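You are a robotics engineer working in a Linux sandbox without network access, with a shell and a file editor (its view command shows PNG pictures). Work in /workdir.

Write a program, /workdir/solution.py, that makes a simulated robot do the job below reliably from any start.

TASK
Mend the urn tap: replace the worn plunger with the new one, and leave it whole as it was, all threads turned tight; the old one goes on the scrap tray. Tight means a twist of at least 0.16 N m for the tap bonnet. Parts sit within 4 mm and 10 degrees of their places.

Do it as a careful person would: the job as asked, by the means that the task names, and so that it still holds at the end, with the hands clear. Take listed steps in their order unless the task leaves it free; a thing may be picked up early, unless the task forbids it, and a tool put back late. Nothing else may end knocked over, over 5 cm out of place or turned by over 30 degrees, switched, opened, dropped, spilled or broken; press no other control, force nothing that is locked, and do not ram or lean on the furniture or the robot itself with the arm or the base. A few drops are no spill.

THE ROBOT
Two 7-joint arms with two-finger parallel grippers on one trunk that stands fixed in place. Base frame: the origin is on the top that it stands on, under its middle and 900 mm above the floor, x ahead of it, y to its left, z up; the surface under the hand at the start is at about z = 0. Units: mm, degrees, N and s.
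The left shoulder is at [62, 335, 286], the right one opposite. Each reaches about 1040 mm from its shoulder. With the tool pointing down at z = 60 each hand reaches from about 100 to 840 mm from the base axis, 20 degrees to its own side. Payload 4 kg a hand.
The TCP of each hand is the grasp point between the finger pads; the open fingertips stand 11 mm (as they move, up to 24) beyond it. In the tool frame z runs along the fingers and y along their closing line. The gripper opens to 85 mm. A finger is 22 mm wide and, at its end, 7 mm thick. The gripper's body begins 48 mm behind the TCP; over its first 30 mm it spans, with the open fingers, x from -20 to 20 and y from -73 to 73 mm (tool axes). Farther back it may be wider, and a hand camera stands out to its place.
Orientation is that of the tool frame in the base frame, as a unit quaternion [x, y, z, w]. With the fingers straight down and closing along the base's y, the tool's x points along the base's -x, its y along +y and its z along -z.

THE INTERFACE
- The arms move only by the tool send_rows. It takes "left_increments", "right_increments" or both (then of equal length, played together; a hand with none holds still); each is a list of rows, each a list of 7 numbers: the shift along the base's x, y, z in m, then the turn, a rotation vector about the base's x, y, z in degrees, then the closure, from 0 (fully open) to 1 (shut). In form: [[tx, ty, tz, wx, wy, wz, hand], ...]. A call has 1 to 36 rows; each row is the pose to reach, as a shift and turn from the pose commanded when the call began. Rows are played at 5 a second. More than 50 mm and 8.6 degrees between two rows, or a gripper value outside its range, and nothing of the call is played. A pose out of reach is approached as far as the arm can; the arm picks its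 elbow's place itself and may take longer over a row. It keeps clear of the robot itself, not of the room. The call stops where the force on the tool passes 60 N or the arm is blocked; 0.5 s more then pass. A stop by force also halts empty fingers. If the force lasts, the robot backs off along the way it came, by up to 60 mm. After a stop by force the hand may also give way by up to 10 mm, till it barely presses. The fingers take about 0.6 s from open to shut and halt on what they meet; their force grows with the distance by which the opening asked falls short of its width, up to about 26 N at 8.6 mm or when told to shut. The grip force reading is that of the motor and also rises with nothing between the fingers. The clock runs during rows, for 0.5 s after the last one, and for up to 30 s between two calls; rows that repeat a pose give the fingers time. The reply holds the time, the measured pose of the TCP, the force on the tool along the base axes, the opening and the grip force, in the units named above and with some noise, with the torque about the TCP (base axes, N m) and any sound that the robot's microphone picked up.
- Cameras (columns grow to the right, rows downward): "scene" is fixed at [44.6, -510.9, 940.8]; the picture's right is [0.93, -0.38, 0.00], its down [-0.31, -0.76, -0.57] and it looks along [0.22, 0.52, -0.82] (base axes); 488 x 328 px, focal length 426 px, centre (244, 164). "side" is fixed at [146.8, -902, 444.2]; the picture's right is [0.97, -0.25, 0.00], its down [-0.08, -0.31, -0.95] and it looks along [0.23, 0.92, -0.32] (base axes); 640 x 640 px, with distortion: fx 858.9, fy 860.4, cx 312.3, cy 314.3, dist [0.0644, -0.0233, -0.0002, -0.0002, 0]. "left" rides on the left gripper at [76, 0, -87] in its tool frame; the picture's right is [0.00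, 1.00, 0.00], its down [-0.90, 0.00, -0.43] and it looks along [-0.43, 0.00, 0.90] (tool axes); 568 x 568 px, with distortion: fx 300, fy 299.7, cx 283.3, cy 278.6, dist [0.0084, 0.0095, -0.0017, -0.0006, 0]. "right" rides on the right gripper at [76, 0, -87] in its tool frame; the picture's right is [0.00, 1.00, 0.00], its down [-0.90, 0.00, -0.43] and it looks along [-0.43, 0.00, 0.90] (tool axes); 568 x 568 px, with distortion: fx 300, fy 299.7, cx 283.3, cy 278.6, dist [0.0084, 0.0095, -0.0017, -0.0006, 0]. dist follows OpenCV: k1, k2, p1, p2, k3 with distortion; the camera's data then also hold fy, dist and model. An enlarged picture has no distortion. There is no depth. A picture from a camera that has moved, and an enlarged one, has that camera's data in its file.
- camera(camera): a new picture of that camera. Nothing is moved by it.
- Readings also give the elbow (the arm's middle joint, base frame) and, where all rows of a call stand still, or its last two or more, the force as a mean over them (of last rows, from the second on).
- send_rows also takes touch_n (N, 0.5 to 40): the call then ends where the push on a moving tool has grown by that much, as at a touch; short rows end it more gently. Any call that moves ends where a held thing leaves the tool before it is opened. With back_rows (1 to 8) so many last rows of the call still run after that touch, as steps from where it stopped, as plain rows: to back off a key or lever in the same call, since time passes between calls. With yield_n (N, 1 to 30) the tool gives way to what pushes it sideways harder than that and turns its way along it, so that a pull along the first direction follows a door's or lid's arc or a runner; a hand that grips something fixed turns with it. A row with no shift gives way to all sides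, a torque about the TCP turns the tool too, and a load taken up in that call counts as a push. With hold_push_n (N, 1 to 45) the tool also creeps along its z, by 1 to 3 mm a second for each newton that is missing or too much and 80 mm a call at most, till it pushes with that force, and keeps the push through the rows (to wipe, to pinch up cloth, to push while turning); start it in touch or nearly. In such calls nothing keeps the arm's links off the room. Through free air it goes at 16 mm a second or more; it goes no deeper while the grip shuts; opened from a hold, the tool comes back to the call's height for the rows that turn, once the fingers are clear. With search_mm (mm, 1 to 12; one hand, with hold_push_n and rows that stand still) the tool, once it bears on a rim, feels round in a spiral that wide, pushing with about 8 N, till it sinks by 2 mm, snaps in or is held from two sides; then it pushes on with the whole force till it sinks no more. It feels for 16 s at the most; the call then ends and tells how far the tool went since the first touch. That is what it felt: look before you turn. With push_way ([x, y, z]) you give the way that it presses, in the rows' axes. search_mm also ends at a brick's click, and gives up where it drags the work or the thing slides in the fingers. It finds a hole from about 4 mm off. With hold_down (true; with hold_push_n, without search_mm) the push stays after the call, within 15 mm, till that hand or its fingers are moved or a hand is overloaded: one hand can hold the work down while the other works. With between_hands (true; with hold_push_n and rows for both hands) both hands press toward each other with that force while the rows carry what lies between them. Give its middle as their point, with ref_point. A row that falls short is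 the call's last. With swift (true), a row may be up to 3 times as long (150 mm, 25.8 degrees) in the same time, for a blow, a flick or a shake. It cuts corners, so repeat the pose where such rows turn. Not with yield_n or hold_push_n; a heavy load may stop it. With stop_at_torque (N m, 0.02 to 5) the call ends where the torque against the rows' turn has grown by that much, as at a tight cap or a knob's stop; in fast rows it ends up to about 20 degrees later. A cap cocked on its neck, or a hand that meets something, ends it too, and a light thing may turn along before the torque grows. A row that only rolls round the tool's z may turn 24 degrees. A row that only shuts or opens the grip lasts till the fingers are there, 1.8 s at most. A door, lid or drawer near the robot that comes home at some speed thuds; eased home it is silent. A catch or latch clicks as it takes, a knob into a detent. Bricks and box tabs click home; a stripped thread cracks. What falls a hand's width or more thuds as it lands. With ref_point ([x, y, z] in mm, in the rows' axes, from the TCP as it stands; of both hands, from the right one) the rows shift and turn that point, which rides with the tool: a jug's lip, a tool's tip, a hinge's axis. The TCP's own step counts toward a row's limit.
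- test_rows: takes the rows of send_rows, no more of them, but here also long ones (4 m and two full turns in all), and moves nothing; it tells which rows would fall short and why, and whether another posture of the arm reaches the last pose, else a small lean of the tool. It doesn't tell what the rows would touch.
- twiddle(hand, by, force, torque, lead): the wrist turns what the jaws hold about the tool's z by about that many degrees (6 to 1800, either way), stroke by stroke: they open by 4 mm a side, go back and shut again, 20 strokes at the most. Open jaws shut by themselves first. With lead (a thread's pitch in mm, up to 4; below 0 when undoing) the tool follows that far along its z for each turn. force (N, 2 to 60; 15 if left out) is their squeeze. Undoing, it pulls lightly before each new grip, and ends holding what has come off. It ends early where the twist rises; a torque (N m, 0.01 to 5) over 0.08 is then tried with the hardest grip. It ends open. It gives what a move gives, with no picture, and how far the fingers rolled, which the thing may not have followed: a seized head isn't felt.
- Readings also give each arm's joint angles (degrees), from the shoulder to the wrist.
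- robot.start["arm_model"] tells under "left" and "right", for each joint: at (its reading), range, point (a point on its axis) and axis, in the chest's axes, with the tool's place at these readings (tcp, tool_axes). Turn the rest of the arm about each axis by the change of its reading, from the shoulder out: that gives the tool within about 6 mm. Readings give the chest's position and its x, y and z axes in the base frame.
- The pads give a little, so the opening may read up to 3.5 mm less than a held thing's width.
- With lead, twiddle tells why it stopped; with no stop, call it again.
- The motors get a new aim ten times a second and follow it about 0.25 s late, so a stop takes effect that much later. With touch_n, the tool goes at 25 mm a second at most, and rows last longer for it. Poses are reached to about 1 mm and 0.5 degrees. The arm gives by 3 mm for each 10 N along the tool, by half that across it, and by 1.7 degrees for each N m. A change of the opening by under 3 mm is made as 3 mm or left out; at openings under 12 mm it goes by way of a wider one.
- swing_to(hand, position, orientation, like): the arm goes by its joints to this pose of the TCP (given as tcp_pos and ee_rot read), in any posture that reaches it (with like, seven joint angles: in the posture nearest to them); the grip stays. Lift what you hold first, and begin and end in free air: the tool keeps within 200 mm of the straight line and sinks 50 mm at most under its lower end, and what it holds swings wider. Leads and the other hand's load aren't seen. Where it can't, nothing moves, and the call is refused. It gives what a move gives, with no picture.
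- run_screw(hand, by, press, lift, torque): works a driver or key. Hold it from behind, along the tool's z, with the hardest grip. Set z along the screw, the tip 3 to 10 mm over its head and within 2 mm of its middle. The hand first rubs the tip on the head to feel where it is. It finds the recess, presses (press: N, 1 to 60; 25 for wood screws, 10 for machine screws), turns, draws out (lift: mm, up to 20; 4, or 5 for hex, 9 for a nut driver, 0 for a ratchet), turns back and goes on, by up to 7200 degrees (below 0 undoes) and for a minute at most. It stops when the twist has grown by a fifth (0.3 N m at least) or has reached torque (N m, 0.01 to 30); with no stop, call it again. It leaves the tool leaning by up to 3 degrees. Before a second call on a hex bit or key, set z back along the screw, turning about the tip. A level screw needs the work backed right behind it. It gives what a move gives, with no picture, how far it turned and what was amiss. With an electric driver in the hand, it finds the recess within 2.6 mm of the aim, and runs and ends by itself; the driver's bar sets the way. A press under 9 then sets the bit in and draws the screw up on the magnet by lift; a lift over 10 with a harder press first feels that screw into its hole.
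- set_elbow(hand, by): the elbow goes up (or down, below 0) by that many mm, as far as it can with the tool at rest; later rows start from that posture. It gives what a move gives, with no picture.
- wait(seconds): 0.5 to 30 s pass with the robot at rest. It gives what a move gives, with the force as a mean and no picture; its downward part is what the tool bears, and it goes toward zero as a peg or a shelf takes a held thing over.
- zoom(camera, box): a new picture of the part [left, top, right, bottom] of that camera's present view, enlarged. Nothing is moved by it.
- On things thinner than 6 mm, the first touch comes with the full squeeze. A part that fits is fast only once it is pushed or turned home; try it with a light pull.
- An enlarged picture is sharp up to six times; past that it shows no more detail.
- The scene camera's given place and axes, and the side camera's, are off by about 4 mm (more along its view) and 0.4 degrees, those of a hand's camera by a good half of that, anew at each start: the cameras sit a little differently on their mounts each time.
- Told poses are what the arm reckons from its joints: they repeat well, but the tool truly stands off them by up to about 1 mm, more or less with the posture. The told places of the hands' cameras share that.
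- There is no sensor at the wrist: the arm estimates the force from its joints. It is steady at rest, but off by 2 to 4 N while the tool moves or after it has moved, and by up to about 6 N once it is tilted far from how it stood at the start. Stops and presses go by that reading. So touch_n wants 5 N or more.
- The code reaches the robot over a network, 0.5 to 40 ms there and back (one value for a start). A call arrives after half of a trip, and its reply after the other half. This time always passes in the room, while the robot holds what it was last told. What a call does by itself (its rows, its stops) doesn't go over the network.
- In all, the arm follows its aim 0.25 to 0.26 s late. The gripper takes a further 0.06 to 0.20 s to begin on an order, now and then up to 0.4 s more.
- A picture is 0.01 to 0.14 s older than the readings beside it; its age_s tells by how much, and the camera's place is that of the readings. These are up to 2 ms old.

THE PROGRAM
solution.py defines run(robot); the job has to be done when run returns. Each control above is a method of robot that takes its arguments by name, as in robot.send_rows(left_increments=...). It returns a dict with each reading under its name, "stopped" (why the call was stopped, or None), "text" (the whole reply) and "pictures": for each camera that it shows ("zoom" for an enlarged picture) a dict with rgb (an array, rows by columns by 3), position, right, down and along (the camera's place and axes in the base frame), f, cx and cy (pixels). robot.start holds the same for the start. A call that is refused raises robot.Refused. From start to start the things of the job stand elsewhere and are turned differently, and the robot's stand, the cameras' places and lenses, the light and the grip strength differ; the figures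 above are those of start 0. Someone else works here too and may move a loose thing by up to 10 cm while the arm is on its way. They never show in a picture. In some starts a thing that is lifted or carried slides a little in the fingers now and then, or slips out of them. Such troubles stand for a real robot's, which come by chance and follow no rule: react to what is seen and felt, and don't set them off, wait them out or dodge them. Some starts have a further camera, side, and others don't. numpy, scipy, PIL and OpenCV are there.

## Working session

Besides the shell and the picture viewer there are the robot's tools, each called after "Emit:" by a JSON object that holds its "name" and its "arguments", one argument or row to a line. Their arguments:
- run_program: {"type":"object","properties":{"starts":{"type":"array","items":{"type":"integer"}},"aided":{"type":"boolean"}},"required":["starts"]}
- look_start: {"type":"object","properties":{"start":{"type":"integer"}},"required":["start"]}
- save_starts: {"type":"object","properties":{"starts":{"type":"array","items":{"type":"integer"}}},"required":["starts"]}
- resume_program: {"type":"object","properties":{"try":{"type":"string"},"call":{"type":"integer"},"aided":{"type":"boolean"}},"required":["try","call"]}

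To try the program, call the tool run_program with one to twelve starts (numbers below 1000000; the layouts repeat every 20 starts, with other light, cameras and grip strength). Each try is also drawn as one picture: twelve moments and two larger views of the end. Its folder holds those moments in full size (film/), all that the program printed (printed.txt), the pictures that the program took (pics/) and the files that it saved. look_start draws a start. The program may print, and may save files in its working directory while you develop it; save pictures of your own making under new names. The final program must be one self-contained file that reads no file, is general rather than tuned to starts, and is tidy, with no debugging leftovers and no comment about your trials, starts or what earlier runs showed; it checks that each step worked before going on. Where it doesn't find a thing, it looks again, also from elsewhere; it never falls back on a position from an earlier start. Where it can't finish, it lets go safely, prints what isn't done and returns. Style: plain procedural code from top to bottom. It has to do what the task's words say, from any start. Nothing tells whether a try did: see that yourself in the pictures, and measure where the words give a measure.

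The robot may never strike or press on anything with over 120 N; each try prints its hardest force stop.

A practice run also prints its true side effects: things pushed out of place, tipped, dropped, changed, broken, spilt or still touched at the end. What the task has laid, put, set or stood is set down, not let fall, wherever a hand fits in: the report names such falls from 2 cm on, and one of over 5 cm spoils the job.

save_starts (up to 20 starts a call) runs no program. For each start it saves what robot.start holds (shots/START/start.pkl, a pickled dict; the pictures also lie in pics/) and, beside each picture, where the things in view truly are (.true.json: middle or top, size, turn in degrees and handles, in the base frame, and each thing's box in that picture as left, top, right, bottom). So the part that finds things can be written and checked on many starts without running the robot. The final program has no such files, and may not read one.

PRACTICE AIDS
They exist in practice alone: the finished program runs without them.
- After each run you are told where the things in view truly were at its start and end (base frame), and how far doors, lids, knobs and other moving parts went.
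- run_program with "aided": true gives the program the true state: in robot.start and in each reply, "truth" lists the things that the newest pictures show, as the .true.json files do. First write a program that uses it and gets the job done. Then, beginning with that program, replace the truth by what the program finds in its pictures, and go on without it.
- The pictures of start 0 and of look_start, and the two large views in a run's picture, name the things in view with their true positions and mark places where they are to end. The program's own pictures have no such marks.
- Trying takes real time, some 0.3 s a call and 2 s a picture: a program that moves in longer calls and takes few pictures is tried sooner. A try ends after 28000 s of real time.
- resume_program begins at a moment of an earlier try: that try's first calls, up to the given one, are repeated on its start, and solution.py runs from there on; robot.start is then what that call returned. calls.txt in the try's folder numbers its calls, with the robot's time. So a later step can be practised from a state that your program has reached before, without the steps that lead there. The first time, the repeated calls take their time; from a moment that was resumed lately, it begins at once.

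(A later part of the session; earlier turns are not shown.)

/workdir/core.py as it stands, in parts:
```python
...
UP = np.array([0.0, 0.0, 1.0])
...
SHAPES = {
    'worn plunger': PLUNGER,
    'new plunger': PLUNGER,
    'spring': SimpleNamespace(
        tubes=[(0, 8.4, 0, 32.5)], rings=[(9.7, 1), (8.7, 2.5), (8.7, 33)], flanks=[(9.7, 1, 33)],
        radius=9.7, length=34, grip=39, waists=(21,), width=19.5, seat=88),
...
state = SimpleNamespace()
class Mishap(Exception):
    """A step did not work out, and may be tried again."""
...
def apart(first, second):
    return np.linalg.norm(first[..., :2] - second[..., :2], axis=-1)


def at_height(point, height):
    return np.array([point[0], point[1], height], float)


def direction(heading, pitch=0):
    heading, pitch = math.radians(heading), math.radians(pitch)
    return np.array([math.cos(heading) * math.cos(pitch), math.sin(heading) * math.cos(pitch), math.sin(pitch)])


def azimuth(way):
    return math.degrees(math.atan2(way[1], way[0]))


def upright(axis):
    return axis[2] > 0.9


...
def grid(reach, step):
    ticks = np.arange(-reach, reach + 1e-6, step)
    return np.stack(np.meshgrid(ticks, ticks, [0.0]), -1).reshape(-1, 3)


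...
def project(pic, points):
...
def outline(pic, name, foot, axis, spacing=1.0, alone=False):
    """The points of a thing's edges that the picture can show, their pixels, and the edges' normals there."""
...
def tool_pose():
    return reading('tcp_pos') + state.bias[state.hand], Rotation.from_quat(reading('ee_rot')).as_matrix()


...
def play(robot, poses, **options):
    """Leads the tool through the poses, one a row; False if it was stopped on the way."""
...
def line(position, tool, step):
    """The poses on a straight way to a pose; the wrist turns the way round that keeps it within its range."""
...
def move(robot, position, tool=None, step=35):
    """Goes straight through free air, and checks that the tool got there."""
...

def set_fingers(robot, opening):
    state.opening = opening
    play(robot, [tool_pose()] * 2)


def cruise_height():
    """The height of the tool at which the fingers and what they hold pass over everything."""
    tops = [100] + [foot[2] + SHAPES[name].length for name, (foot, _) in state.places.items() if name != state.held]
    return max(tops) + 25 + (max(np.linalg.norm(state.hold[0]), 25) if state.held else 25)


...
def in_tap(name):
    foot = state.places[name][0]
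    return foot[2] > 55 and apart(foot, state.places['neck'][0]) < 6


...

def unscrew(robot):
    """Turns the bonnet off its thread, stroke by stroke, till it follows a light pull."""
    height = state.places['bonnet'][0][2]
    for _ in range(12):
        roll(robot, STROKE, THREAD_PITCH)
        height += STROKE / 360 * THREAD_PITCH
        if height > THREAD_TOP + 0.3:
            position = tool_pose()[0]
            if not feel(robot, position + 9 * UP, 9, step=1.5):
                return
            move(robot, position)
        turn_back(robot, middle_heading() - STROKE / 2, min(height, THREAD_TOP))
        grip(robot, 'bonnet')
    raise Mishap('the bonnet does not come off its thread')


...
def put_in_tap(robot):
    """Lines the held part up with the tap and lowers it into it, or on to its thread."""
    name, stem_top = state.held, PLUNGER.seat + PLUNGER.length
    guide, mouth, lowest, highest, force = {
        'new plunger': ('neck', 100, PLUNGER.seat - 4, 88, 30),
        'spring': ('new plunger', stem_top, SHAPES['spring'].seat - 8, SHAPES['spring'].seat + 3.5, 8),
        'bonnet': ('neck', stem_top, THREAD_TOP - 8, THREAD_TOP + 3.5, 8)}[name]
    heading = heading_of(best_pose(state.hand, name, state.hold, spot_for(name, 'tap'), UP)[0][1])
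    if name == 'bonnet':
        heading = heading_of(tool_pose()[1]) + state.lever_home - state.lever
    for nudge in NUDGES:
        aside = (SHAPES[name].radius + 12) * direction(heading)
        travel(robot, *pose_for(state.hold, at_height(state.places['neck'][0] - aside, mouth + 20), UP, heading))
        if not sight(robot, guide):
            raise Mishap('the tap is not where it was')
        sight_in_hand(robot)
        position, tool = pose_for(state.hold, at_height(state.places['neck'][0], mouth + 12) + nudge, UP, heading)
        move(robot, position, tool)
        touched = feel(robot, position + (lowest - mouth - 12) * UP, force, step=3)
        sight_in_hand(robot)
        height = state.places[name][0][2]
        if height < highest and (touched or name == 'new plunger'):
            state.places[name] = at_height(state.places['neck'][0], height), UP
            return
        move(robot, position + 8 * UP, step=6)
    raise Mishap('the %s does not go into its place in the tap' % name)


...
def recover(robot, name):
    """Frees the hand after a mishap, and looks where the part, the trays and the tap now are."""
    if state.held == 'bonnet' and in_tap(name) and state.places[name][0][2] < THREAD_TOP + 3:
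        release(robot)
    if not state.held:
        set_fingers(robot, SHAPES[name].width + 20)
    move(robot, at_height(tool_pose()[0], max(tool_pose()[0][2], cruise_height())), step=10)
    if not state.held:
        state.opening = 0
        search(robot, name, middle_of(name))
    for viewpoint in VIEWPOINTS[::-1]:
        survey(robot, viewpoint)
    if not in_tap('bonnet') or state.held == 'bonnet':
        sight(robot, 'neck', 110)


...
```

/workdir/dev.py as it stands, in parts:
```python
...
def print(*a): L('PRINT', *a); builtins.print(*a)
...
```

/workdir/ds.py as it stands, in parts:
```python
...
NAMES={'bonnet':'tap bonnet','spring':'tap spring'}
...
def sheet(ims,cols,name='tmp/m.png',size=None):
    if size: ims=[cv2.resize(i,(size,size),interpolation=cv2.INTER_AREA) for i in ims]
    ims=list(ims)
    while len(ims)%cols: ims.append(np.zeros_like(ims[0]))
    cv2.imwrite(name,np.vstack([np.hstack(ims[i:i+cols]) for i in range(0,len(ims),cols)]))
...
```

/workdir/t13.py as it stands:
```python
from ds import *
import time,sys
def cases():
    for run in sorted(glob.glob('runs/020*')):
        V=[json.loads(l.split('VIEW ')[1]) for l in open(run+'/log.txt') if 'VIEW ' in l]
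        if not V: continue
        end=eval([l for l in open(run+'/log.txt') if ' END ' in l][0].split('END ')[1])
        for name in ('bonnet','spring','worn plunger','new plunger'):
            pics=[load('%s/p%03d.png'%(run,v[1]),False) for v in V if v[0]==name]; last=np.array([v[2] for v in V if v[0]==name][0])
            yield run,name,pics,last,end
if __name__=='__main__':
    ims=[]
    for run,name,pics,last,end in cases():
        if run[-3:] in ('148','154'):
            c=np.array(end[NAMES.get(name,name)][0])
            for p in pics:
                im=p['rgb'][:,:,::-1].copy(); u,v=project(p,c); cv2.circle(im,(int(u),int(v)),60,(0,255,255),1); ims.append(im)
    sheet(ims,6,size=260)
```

```bash
cd /workdir && python3 - <<'EOF'
import re
s=open('core.py').read()
s=s.replace('''def set_fingers(robot, opening):''','''def lift(robot, by):
    """Goes slowly straight up; what drags on the tool may keep it a little short."""
    position, tool = tool_pose()
    if not play(robot, line(position + by * UP, tool, 6)):
        raise Mishap('the hand was stopped as it lifted')


def set_fingers(robot, opening):''')
s=s.replace('''        unscrew(robot)
    move(robot, tool_pose()[0] + 25 * UP, step=6)''','''        unscrew(robot)
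    lift(robot, 45 if in_tap(name) else 25)''')
s=s.replace('''        move(robot, position + 8 * UP, step=6)
    raise Mishap('the %s does not go into''','''        lift(robot, mouth + 20 - height)
    raise Mishap('the %s does not go into''')
s=s.replace('''    move(robot, at_height(tool_pose()[0], max(tool_pose()[0][2], cruise_height())), step=10)
''','''    lift(robot, max(0, cruise_height() - tool_pose()[0][2]))
''')
open('core.py','w').write(s)
EOF
cp core.py tmp/core_v3.py
cat > t15.py <<'EOF'
from t13 import *
import sys
STEP,BLUR,DH=float(sys.argv[1]),float(sys.argv[2]),float(sys.argv[3])
def field(pic,blur,foot):
    sigma = max(1, round(blur * pic['f'] / np.linalg.norm(foot - pic['position'])))
    if ('edges', sigma) not in pic:
        smooth = cv2.GaussianBlur(pic['log'], (0, 0), sigma)
        across, down = cv2.Sobel(smooth, -1, 1, 0, scale=sigma / 8), cv2.Sobel(smooth, -1, 0, 1, scale=sigma / 8)
        xx, yy, xy = (across * across).sum(2), (down * down).sum(2), (across * down).sum(2)
        pic['edges', sigma] = np.dstack([xx - yy, 2 * xy]) / (xx + yy + 0.03 ** 2)[..., None]
    return pic['edges',sigma]
core.in_view=lambda pic,points: np.ones(points.shape[:-1],bool)
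def fscan(pic,name,foot,axis,shifts,blur,spacing=2.0):
    points,_,normals=outline(pic,name,foot,axis,spacing,True)
    P=((points-pic['position'])@pic['axes'].T).astype(np.float32); S=(shifts@pic['axes'].T).astype(np.float32)
    w=np.float32(pic['f'])/(P[:,2]+S[:,2,None])
    v=cv2.remap(field(pic,blur,foot),(P[:,0]+S[:,0,None])*w+np.float32(pic['cx']),(P[:,1]+S[:,1,None])*w+np.float32(pic['cy']),cv2.INTER_NEAREST)
    doubled = np.stack([normals[:, 0] ** 2 - normals[:, 1] ** 2, 2 * normals[:, 0] * normals[:, 1]], 1).astype(np.float32)
    return v.reshape(len(shifts),-1)@doubled.ravel()/len(points)
def joint(pics,name,middle,axis,shifts,blur,spacing=2.0):
    return np.mean([fscan(p,name,middle-SHAPES[name].length/2*axis,axis,shifts,blur,spacing) for p in pics],0)
def refine(pics,name,middle,axis):
    for step,swing,blur in ((2,6,1.5),(1,3,1.0)):
        shifts=(grid(2*step,step)+np.arange(-3,4)[:,None,None]*step*UP).reshape(-1,3)
        pitch=math.degrees(math.asin(axis[2]))
        axes=[UP] if upright(axis) else [direction(azimuth(axis)+a*swing,pitch+b*swing*1.5) for a in (-1,0,1) for b in (-1,0,1)]
        sc=np.array([joint(pics,name,middle,w,shifts,blur) for w in axes])
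        i,j=np.unravel_index(sc.argmax(),sc.shape); axis,middle=axes[i],middle+shifts[j]
    return sc.max(),middle,axis
for run,name,pics,last,end in cases():
    t0=time.time(); c,yaw,tilt=end[NAMES.get(name,name)]; c=np.array(c); shape=SHAPES[name]
    state.places={}
    others=np.array([end[NAMES.get(o,o)][0] for o in ('bonnet','spring','worn plunger','new plunger') if o!=name])
    centre=at_height(last,0); found=[]
    shifts=grid(140,STEP)
    if abs(c-centre)[:2].max()>135: centre=centre+np.clip(c-centre,-60,60)*[1,1,0]
    for h in np.arange(0,360,DH):
        for z,pitch in ((0,-4),(19,-4),(10,-25),(10,20)):
            m=at_height(centre,shape.radius+z); ax=direction(h,pitch)
            sc=joint(pics,name,m,ax,shifts,BLUR,3.0)*(apart(m+shifts[:,None],others).min(1)>20)
            found.append((sc.max(),m+shifts[sc.argmax()],ax))
    sub=grid(28,STEP)
    for cc in centre+grid(112,56):
        for z in (2,19,shape.seat,shape.seat+27):
            m=at_height(cc,z+shape.length/2)
            sc=joint(pics,name,m,UP,sub,BLUR,3.0)*(apart(m+sub[:,None],others).min(1)>20)
            found.append((sc.max(),m+sub[sc.argmax()],UP))
    found.sort(key=lambda q:-q[0]); t1=time.time()
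    kept=[]
    for q in found:
        if len(kept)<12 and all(np.linalg.norm(q[1]-k[1])>12 or q[2]@k[2]<0.9 for k in kept): kept.append(q)
    R=[(refine(pics,name,q[1],q[2]),i,q[0]) for i,q in enumerate(kept)]; R.sort(key=lambda r:-r[0][0])
    ok=lambda r: np.linalg.norm(r[0][1]-c)<6 and abs(math.degrees(math.acos(r[0][2][2]))-tilt)<12
    f=lambda r:'%.2f(#%d %.2f) %s h%d t%d'%(r[0][0],r[1],r[2],(r[0][1]-c).round(),azimuth(r[0][2]),math.degrees(math.acos(r[0][2][2])))
    print(run[-3:],name,tilt,'OK ' if ok(R[0]) else 'BAD',[f(r) for r in R if ok(r)][:1],[f(r) for r in R if not ok(r)][:1],'%.0f+%.0fs'%(t1-t0,time.time()-t1),flush=True)
EOF
(OMP_NUM_THREADS=1 python3 t15.py 3 2 10 > tmp/a.txt 2>&1 &  OMP_NUM_THREADS=1 python3 t15.py 2.5 1.5 7.5 > tmp/b.txt 2>&1; wait); cat tmp/a.txt tmp/b.txt
```

```text
142 bonnet 90 BAD [] ['0.51(#4 0.36) [-155.   42.   -8.] h-4 t107'] 3+1s
142 spring 90 BAD [] ['0.45(#8 0.37) [2. 1. 6.] h-100 t65'] 2+0s
142 worn plunger 98 OK  ['0.53(#2 0.37) [ 0. -1. -2.] h137 t98'] ['0.44(#1 0.37) [ 66. -82.   2.] h84 t56'] 3+1s
142 new plunger 0 OK  ['0.78(#0 0.74) [ 0.  1. -1.] h0 t0'] ['0.44(#1 0.37) [ 0. -0. 13.] h0 t0'] 3+0s
148 bonnet 90 OK  ['0.57(#0 0.51) [ 2. -3. -1.] h70 t89'] ['0.57(#1 0.47) [-12. -37.   1.] h-109 t89'] 3+1s
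148 spring 90 BAD [] ['0.44(#5 0.33) [ 9.  2. 17.] h67 t83'] 2+0s
148 worn plunger 0 OK  ['0.69(#0 0.63) [ 1. -2.  0.] h0 t0'] ['0.40(#1 0.38) [ -8.  -3. -20.] h0 t0'] 3+0s
148 new plunger 120 OK  ['0.71(#0 0.60) [-0. -2.  0.] h160 t119'] ['0.39(#3 0.30) [-2. -3. -8.] h153 t107'] 3+1s
151 bonnet 90 OK  ['0.49(#0 0.44) [-2.  1.  1.] h-147 t89'] ['0.42(#1 0.40) [ -5. 138.   1.] h143 t98'] 3+1s
151 spring 0 BAD ['0.49(#4 0.41) [-1. -2.  3.] h0 t0'] ['0.57(#0 0.52) [-131.  -29.  -10.] h23 t61'] 2+1s
151 worn plunger 1 OK  ['0.80(#0 0.67) [-1. -1.  1.] h0 t0'] ['0.38(#1 0.34) [ -7.  -3. -22.] h0 t0'] 3+1s
151 new plunger 70 OK  ['0.54(#0 0.44) [-1. -0.  2.] h-33 t70'] ['0.34(#6 0.31) [-112.  106.   -4.] h99 t124'] 3+1s
154 bonnet 91 OK  ['0.58(#0 0.48) [-1. -0. -0.] h-63 t94'] ['0.54(#3 0.42) [-16.  33.   1.] h113 t89'] 3+1s
154 spring 90 OK  ['0.46(#3 0.36) [ 0. -5.  1.] h119 t94'] ['0.40(#2 0.36) [-2. -3.  4.] h-59 t56'] 2+0s
154 worn plunger 98 OK  ['0.50(#0 0.38) [ 0. -0.  0.] h-147 t98'] ['0.35(#5 0.28) [9. 4. 8.] h-150 t110'] 3+1s
154 new plunger 0 OK  ['0.47(#0 0.40) [ 1. -1. -1.] h0 t0'] ['0.41(#1 0.31) [ 4. -6.  7.] h0 t0'] 3+1s
142 bonnet 90 BAD [] ['0.53(#5 0.35) [-156.   42.   -8.] h1 t107'] 6+1s
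142 spring 90 BAD [] ['0.48(#11 0.34) [-1. -3.  2.] h-117 t124'] 4+0s
142 worn plunger 98 OK  ['0.51(#1 0.37) [ 0. -1. -2.] h139 t98'] ['0.44(#2 0.36) [ 66. -81.   2.] h84 t56'] 5+1s
142 new plunger 0 OK  ['0.79(#0 0.75) [1. 0. 0.] h0 t0'] ['0.44(#1 0.37) [ 0.  0. 13.] h0 t0'] 5+1s
148 bonnet 90 BAD ['0.56(#0 0.50) [ 2. -3. -1.] h67 t89'] ['0.57(#1 0.47) [-13. -37.  -1.] h-112 t89'] 6+1s
148 spring 90 BAD ['0.42(#2 0.36) [ 1. -3. -1.] h-112 t98'] ['0.47(#4 0.34) [ 8.  2. 15.] h-109 t85'] 4+0s
148 worn plunger 0 OK  ['0.69(#0 0.68) [ 1. -2.  0.] h0 t0'] ['0.40(#1 0.37) [ -8.  -3. -20.] h0 t0'] 5+0s
148 new plunger 120 OK  ['0.72(#0 0.60) [-1. -2.  0.] h160 t119'] ['0.38(#2 0.31) [-1. -4. -8.] h156 t107'] 5+1s
151 bonnet 90 OK  ['0.50(#0 0.43) [-2.  1.  2.] h-147 t89'] ['0.42(#1 0.40) [ -4. 139.   1.] h141 t98'] 5+1s
151 spring 0 BAD ['0.49(#1 0.44) [-3. -2.  0.] h0 t0'] ['0.57(#0 0.49) [-131.  -30.   -9.] h22 t61'] 4+0s
151 worn plunger 1 OK  ['0.80(#0 0.74) [-0. -1.  1.] h0 t0'] ['0.34(#1 0.31) [ -8.  20. -22.] h0 t0'] 5+0s
151 new plunger 70 OK  ['0.54(#0 0.42) [-1.  0.  2.] h-33 t70'] ['0.35(#4 0.30) [-112.  107.   -4.] h99 t124'] 4+1s
154 bonnet 91 OK  ['0.57(#0 0.51) [-1. -1.  1.] h-64 t94'] ['0.52(#1 0.42) [-17.  33.   3.] h115 t85'] 5+1s
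154 spring 90 OK  ['0.48(#7 0.34) [-0. -5.  1.] h119 t94'] ['0.42(#0 0.39) [-2. -2.  3.] h-59 t56'] 3+0s
154 worn plunger 98 OK  ['0.50(#0 0.37) [ 1. -0.  2.] h-147 t98'] ['0.36(#2 0.29) [9. 4. 6.] h-150 t110'] 4+0s
154 new plunger 0 OK  ['0.47(#0 0.41) [ 1. -2.  1.] h0 t0'] ['0.40(#1 0.31) [ 4. -6.  8.] h0 t0'] 4+0s
```

```bash
cd /workdir && cat > t16.py <<'EOF'
from t13 import *
ims=[]
for want in ('spring','worn plunger','bonnet','new plunger'):
  for run,name,pics,last,end in cases():
    if name!=want: continue
    c=np.array(end[NAMES.get(name,name)][0])
    for p in pics[:(3 if name=='spring' else 1)]:
        u,v=project(p,c); r=60 if name=='spring' else 110
        ims.append(cv2.getRectSubPix(p['rgb'][:,:,::-1].copy(),(2*r,2*r),(float(u),float(v))))
sheet([cv2.resize(i,(240,240),interpolation=cv2.INTER_CUBIC) for i in ims],6)
EOF
python3 t16.py
```

```text
(no output)
```

View /workdir/tmp/m.png

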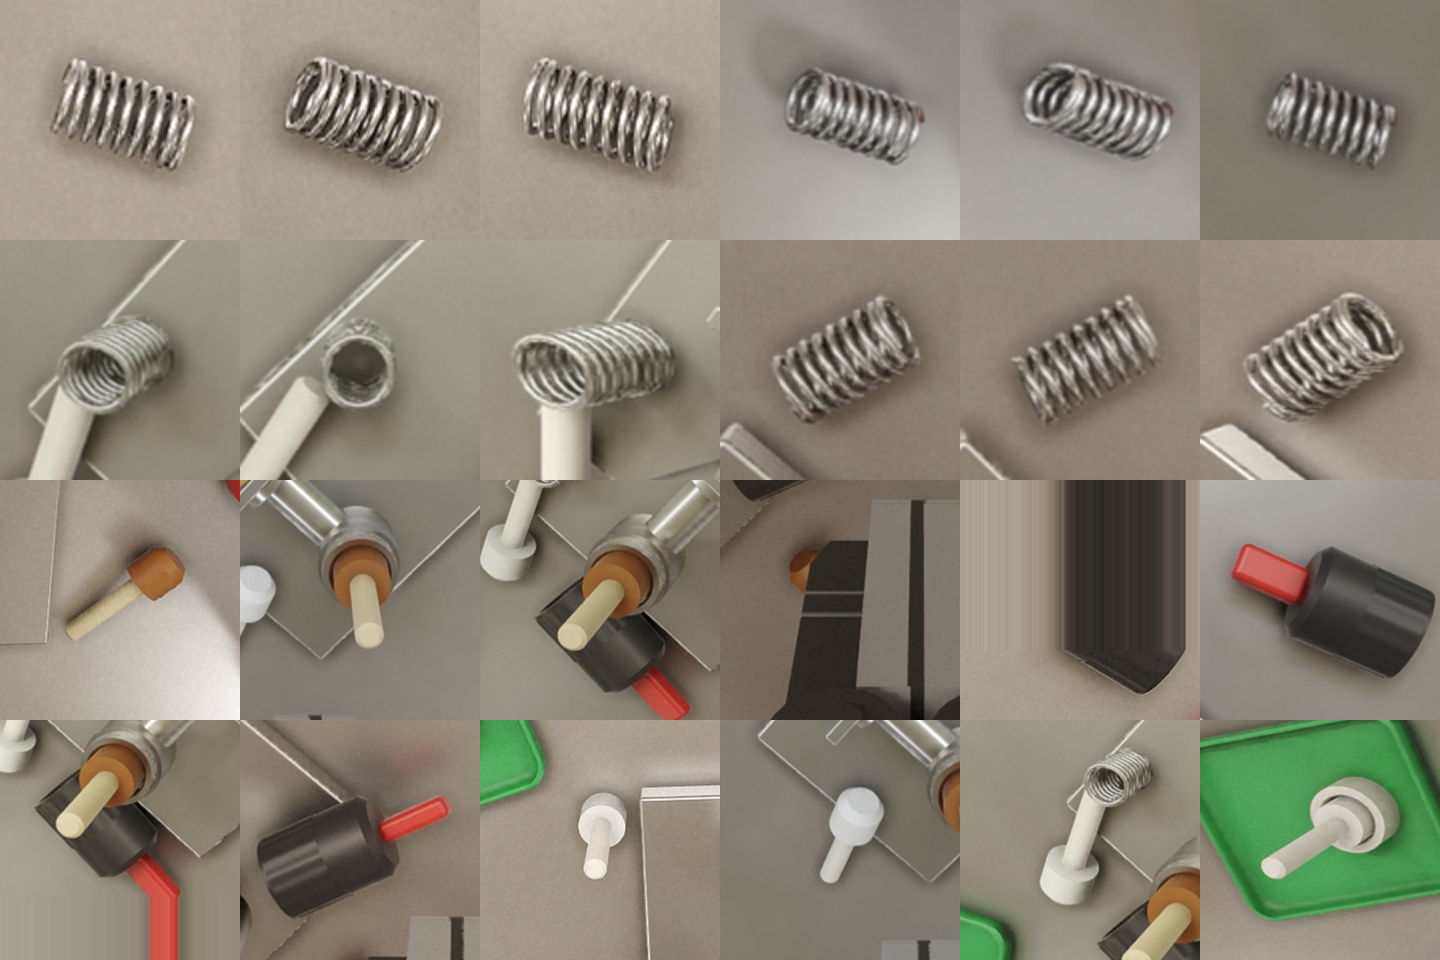

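```bash
cd /workdir && python3 - <<'EOF'
s=open('t15.py').read()
s=s.replace("for run,name,pics,last,end in cases():","""SHAPES['spring'].rings+= [(9,h) for h in range(5,31,4)]
SHAPES['bonnet'].flanks+=[(21.4,2,30),(6,60,88)]
SHAPES['bonnet'].tubes[2]=(0,5.5,55,90)
for run,name,pics,last,end in cases():""")
s=s.replace("((2,6,1.5),(1,3,1.0))","((2,6,BLUR),(1,3,0.8))")
open('t15.py','w').write(s)
EOF
(OMP_NUM_THREADS=1 python3 t15.py 2 1.0 6 > tmp/a.txt 2>&1 &  OMP_NUM_THREADS=1 python3 t15.py 2.5 1.3 7.5 > tmp/b.txt 2>&1; wait); cat tmp/a.txt tmp/b.txt
```

```text
142 bonnet 90 BAD [] ['0.32(#8 0.24) [-152.  107.   14.] h3 t107'] 12+1s
142 spring 90 OK  ['0.48(#6 0.36) [ 1.  0. -2.] h75 t89'] ['0.43(#1 0.39) [ 0. -1.  2.] h72 t65'] 16+1s
142 worn plunger 98 OK  ['0.48(#1 0.38) [ 0. -2. -4.] h141 t103'] ['0.39(#4 0.30) [ 66. -82.   4.] h84 t56'] 10+1s
142 new plunger 0 OK  ['0.73(#0 0.74) [ 0. -0.  0.] h0 t0'] ['0.41(#1 0.36) [ 0. -0. 15.] h0 t0'] 9+1s
148 bonnet 90 OK  ['0.55(#0 0.53) [ 2. -3. -1.] h69 t89'] ['0.44(#1 0.43) [-12. -37.  -0.] h-111 t89'] 16+1s
148 spring 90 BAD [] ['0.44(#7 0.27) [ 3. -7.  7.] h-108 t89'] 16+1s
148 worn plunger 0 OK  ['0.69(#0 0.60) [ 1. -2.  0.] h0 t0'] ['0.38(#1 0.34) [ -8.  -3. -20.] h0 t0'] 9+0s
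148 new plunger 120 OK  ['0.66(#0 0.55) [-1. -2. -0.] h159 t119'] ['0.33(#1 0.35) [ -6. 107.  -8.] h-6 t119'] 9+1s
151 bonnet 90 OK  ['0.51(#0 0.43) [-1.  0.  2.] h-147 t89'] ['0.32(#10 0.24) [ 35. 116.  13.] h-15 t107'] 12+1s
151 spring 0 BAD ['0.39(#0 0.38) [-2.  1.  0.] h0 t0'] ['0.39(#2 0.33) [-117.  141.  -25.] h111 t128'] 13+1s
151 worn plunger 1 OK  ['0.80(#0 0.80) [-1. -1.  1.] h0 t0'] ['0.32(#10 0.24) [ 22.  61. -96.] h147 t107'] 7+0s
151 new plunger 70 OK  ['0.55(#0 0.43) [-1. -0.  2.] h-33 t70'] ['0.34(#7 0.25) [-86. 116.  -8.] h117 t128'] 7+0s
154 bonnet 91 OK  ['0.61(#0 0.59) [-1. -0. -0.] h-66 t94'] ['0.47(#1 0.39) [-16.  33.   1.] h114 t89'] 10+1s
154 spring 90 BAD ['0.37(#5 0.33) [ 0. -3.  1.] h122 t89'] ['0.42(#10 0.29) [ 3. -6.  1.] h-57 t89'] 13+1s
154 worn plunger 98 OK  ['0.50(#0 0.37) [ 0. -0.  0.] h-147 t98'] ['0.33(#1 0.28) [109.  16.  28.] h117 t98'] 7+1s
154 new plunger 0 OK  ['0.46(#0 0.41) [ 1. -1. -1.] h0 t0'] ['0.38(#1 0.31) [ 4. -5.  6.] h0 t0'] 7+0s
142 bonnet 90 BAD [] ['0.33(#5 0.27) [-158.  108.   -6.] h1 t107'] 7+1s
142 spring 90 OK  ['0.46(#7 0.34) [2. 3. 4.] h76 t89'] ['0.44(#2 0.36) [-1. -4. -4.] h-108 t98'] 8+1s
142 worn plunger 98 OK  ['0.55(#2 0.35) [ 1. -0. -0.] h138 t98'] ['0.40(#4 0.29) [ 5. -0.  6.] h139 t101'] 5+1s
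142 new plunger 0 OK  ['0.77(#0 0.76) [ 0.  0. -1.] h0 t0'] ['0.40(#1 0.40) [ 0.  0. 15.] h0 t0'] 6+1s
148 bonnet 90 OK  ['0.53(#0 0.54) [ 1. -3. -1.] h67 t89'] ['0.44(#1 0.40) [-14. -36.  -0.] h-112 t89'] 8+1s
148 spring 90 BAD [] ['0.44(#9 0.25) [ 6.  2. 11.] h-109 t94'] 8+0s
148 worn plunger 0 OK  ['0.69(#0 0.68) [ 1. -2.  0.] h0 t0'] ['0.38(#1 0.33) [ -8.  -3. -20.] h0 t0'] 5+1s
148 new plunger 120 OK  ['0.64(#0 0.57) [-2. -2. -2.] h160 t119'] ['0.34(#2 0.33) [-17. 112.  -6.] h-160 t115'] 5+1s
151 bonnet 90 OK  ['0.51(#0 0.42) [-1.  0.  2.] h-147 t89'] ['0.32(#4 0.29) [28. 21. -1.] h34 t94'] 7+1s
151 spring 0 BAD [] ['0.39(#2 0.33) [-122.  136.  -20.] h144 t128'] 9+1s
151 worn plunger 1 OK  ['0.79(#0 0.73) [-1. -0.  0.] h0 t0'] ['0.32(#1 0.32) [ -8.  20. -22.] h0 t0'] 5+0s
151 new plunger 70 OK  ['0.56(#0 0.41) [-1. -1.  2.] h-33 t70'] ['0.33(#5 0.28) [ 15. -10.   2.] h138 t124'] 5+1s
154 bonnet 91 OK  ['0.61(#0 0.60) [-1. -1.  1.] h-64 t94'] ['0.46(#1 0.39) [-16.  32.   3.] h115 t89'] 7+1s
154 spring 90 BAD [] ['0.39(#11 0.27) [ 1. -4.  2.] h-63 t74'] 10+1s
154 worn plunger 98 OK  ['0.51(#0 0.36) [ 1. -0.  2.] h-147 t98'] ['0.33(#4 0.27) [7. 3. 6.] h-147 t106'] 5+1s
154 new plunger 0 OK  ['0.45(#0 0.39) [ 1. -1.  0.] h0 t0'] ['0.38(#1 0.31) [ 4. -5.  6.] h0 t0'] 5+1s
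```

```bash
cd /workdir && cat > t17.py <<'EOF'
from t13 import *
def rough(pic,scale):
    grey=pic['log'].mean(2)
    fine=abs(cv2.GaussianBlur(grey,(0,0),0.4*scale)-cv2.GaussianBlur(grey,(0,0),1.2*scale))
    return cv2.GaussianBlur(fine,(0,0),1.2*scale)
ims=[]
for run,name,pics,last,end in cases():
    if name!='spring': continue
    c=np.array(end[NAMES.get(name,name)][0])
    for p in pics[:2]:
        scale=p['f']/np.linalg.norm(c-p['position'])
        r=rough(p,scale); k=int(9*scale)|1
        o=cv2.morphologyEx(r,cv2.MORPH_OPEN,cv2.getStructuringElement(cv2.MORPH_ELLIPSE,(k,k)))
        u,v=project(p,c); print(run[-3:],round(scale,2),o[int(v),int(u)].round(3),np.percentile(o,[50,90,99]).round(3))
        ims+=[p['rgb'][:,:,::-1].copy(),cv2.cvtColor(np.clip(o*4000,0,255).astype(np.uint8),cv2.COLOR_GRAY2BGR)]
sheet(ims,4,size=340)
EOF
python3 t17.py
```

```text
142 1.88 0.214 [0.   0.02 0.05]
142 1.71 0.193 [0.01 0.02 0.09]
148 1.63 0.096 [0.   0.01 0.04]
148 1.44 0.109 [0.   0.01 0.05]
151 1.7 0.081 [0.   0.02 0.04]
151 1.79 0.022 [0.   0.02 0.04]
154 1.88 0.169 [0.   0.02 0.04]
154 1.85 0.147 [0.   0.02 0.05]
```

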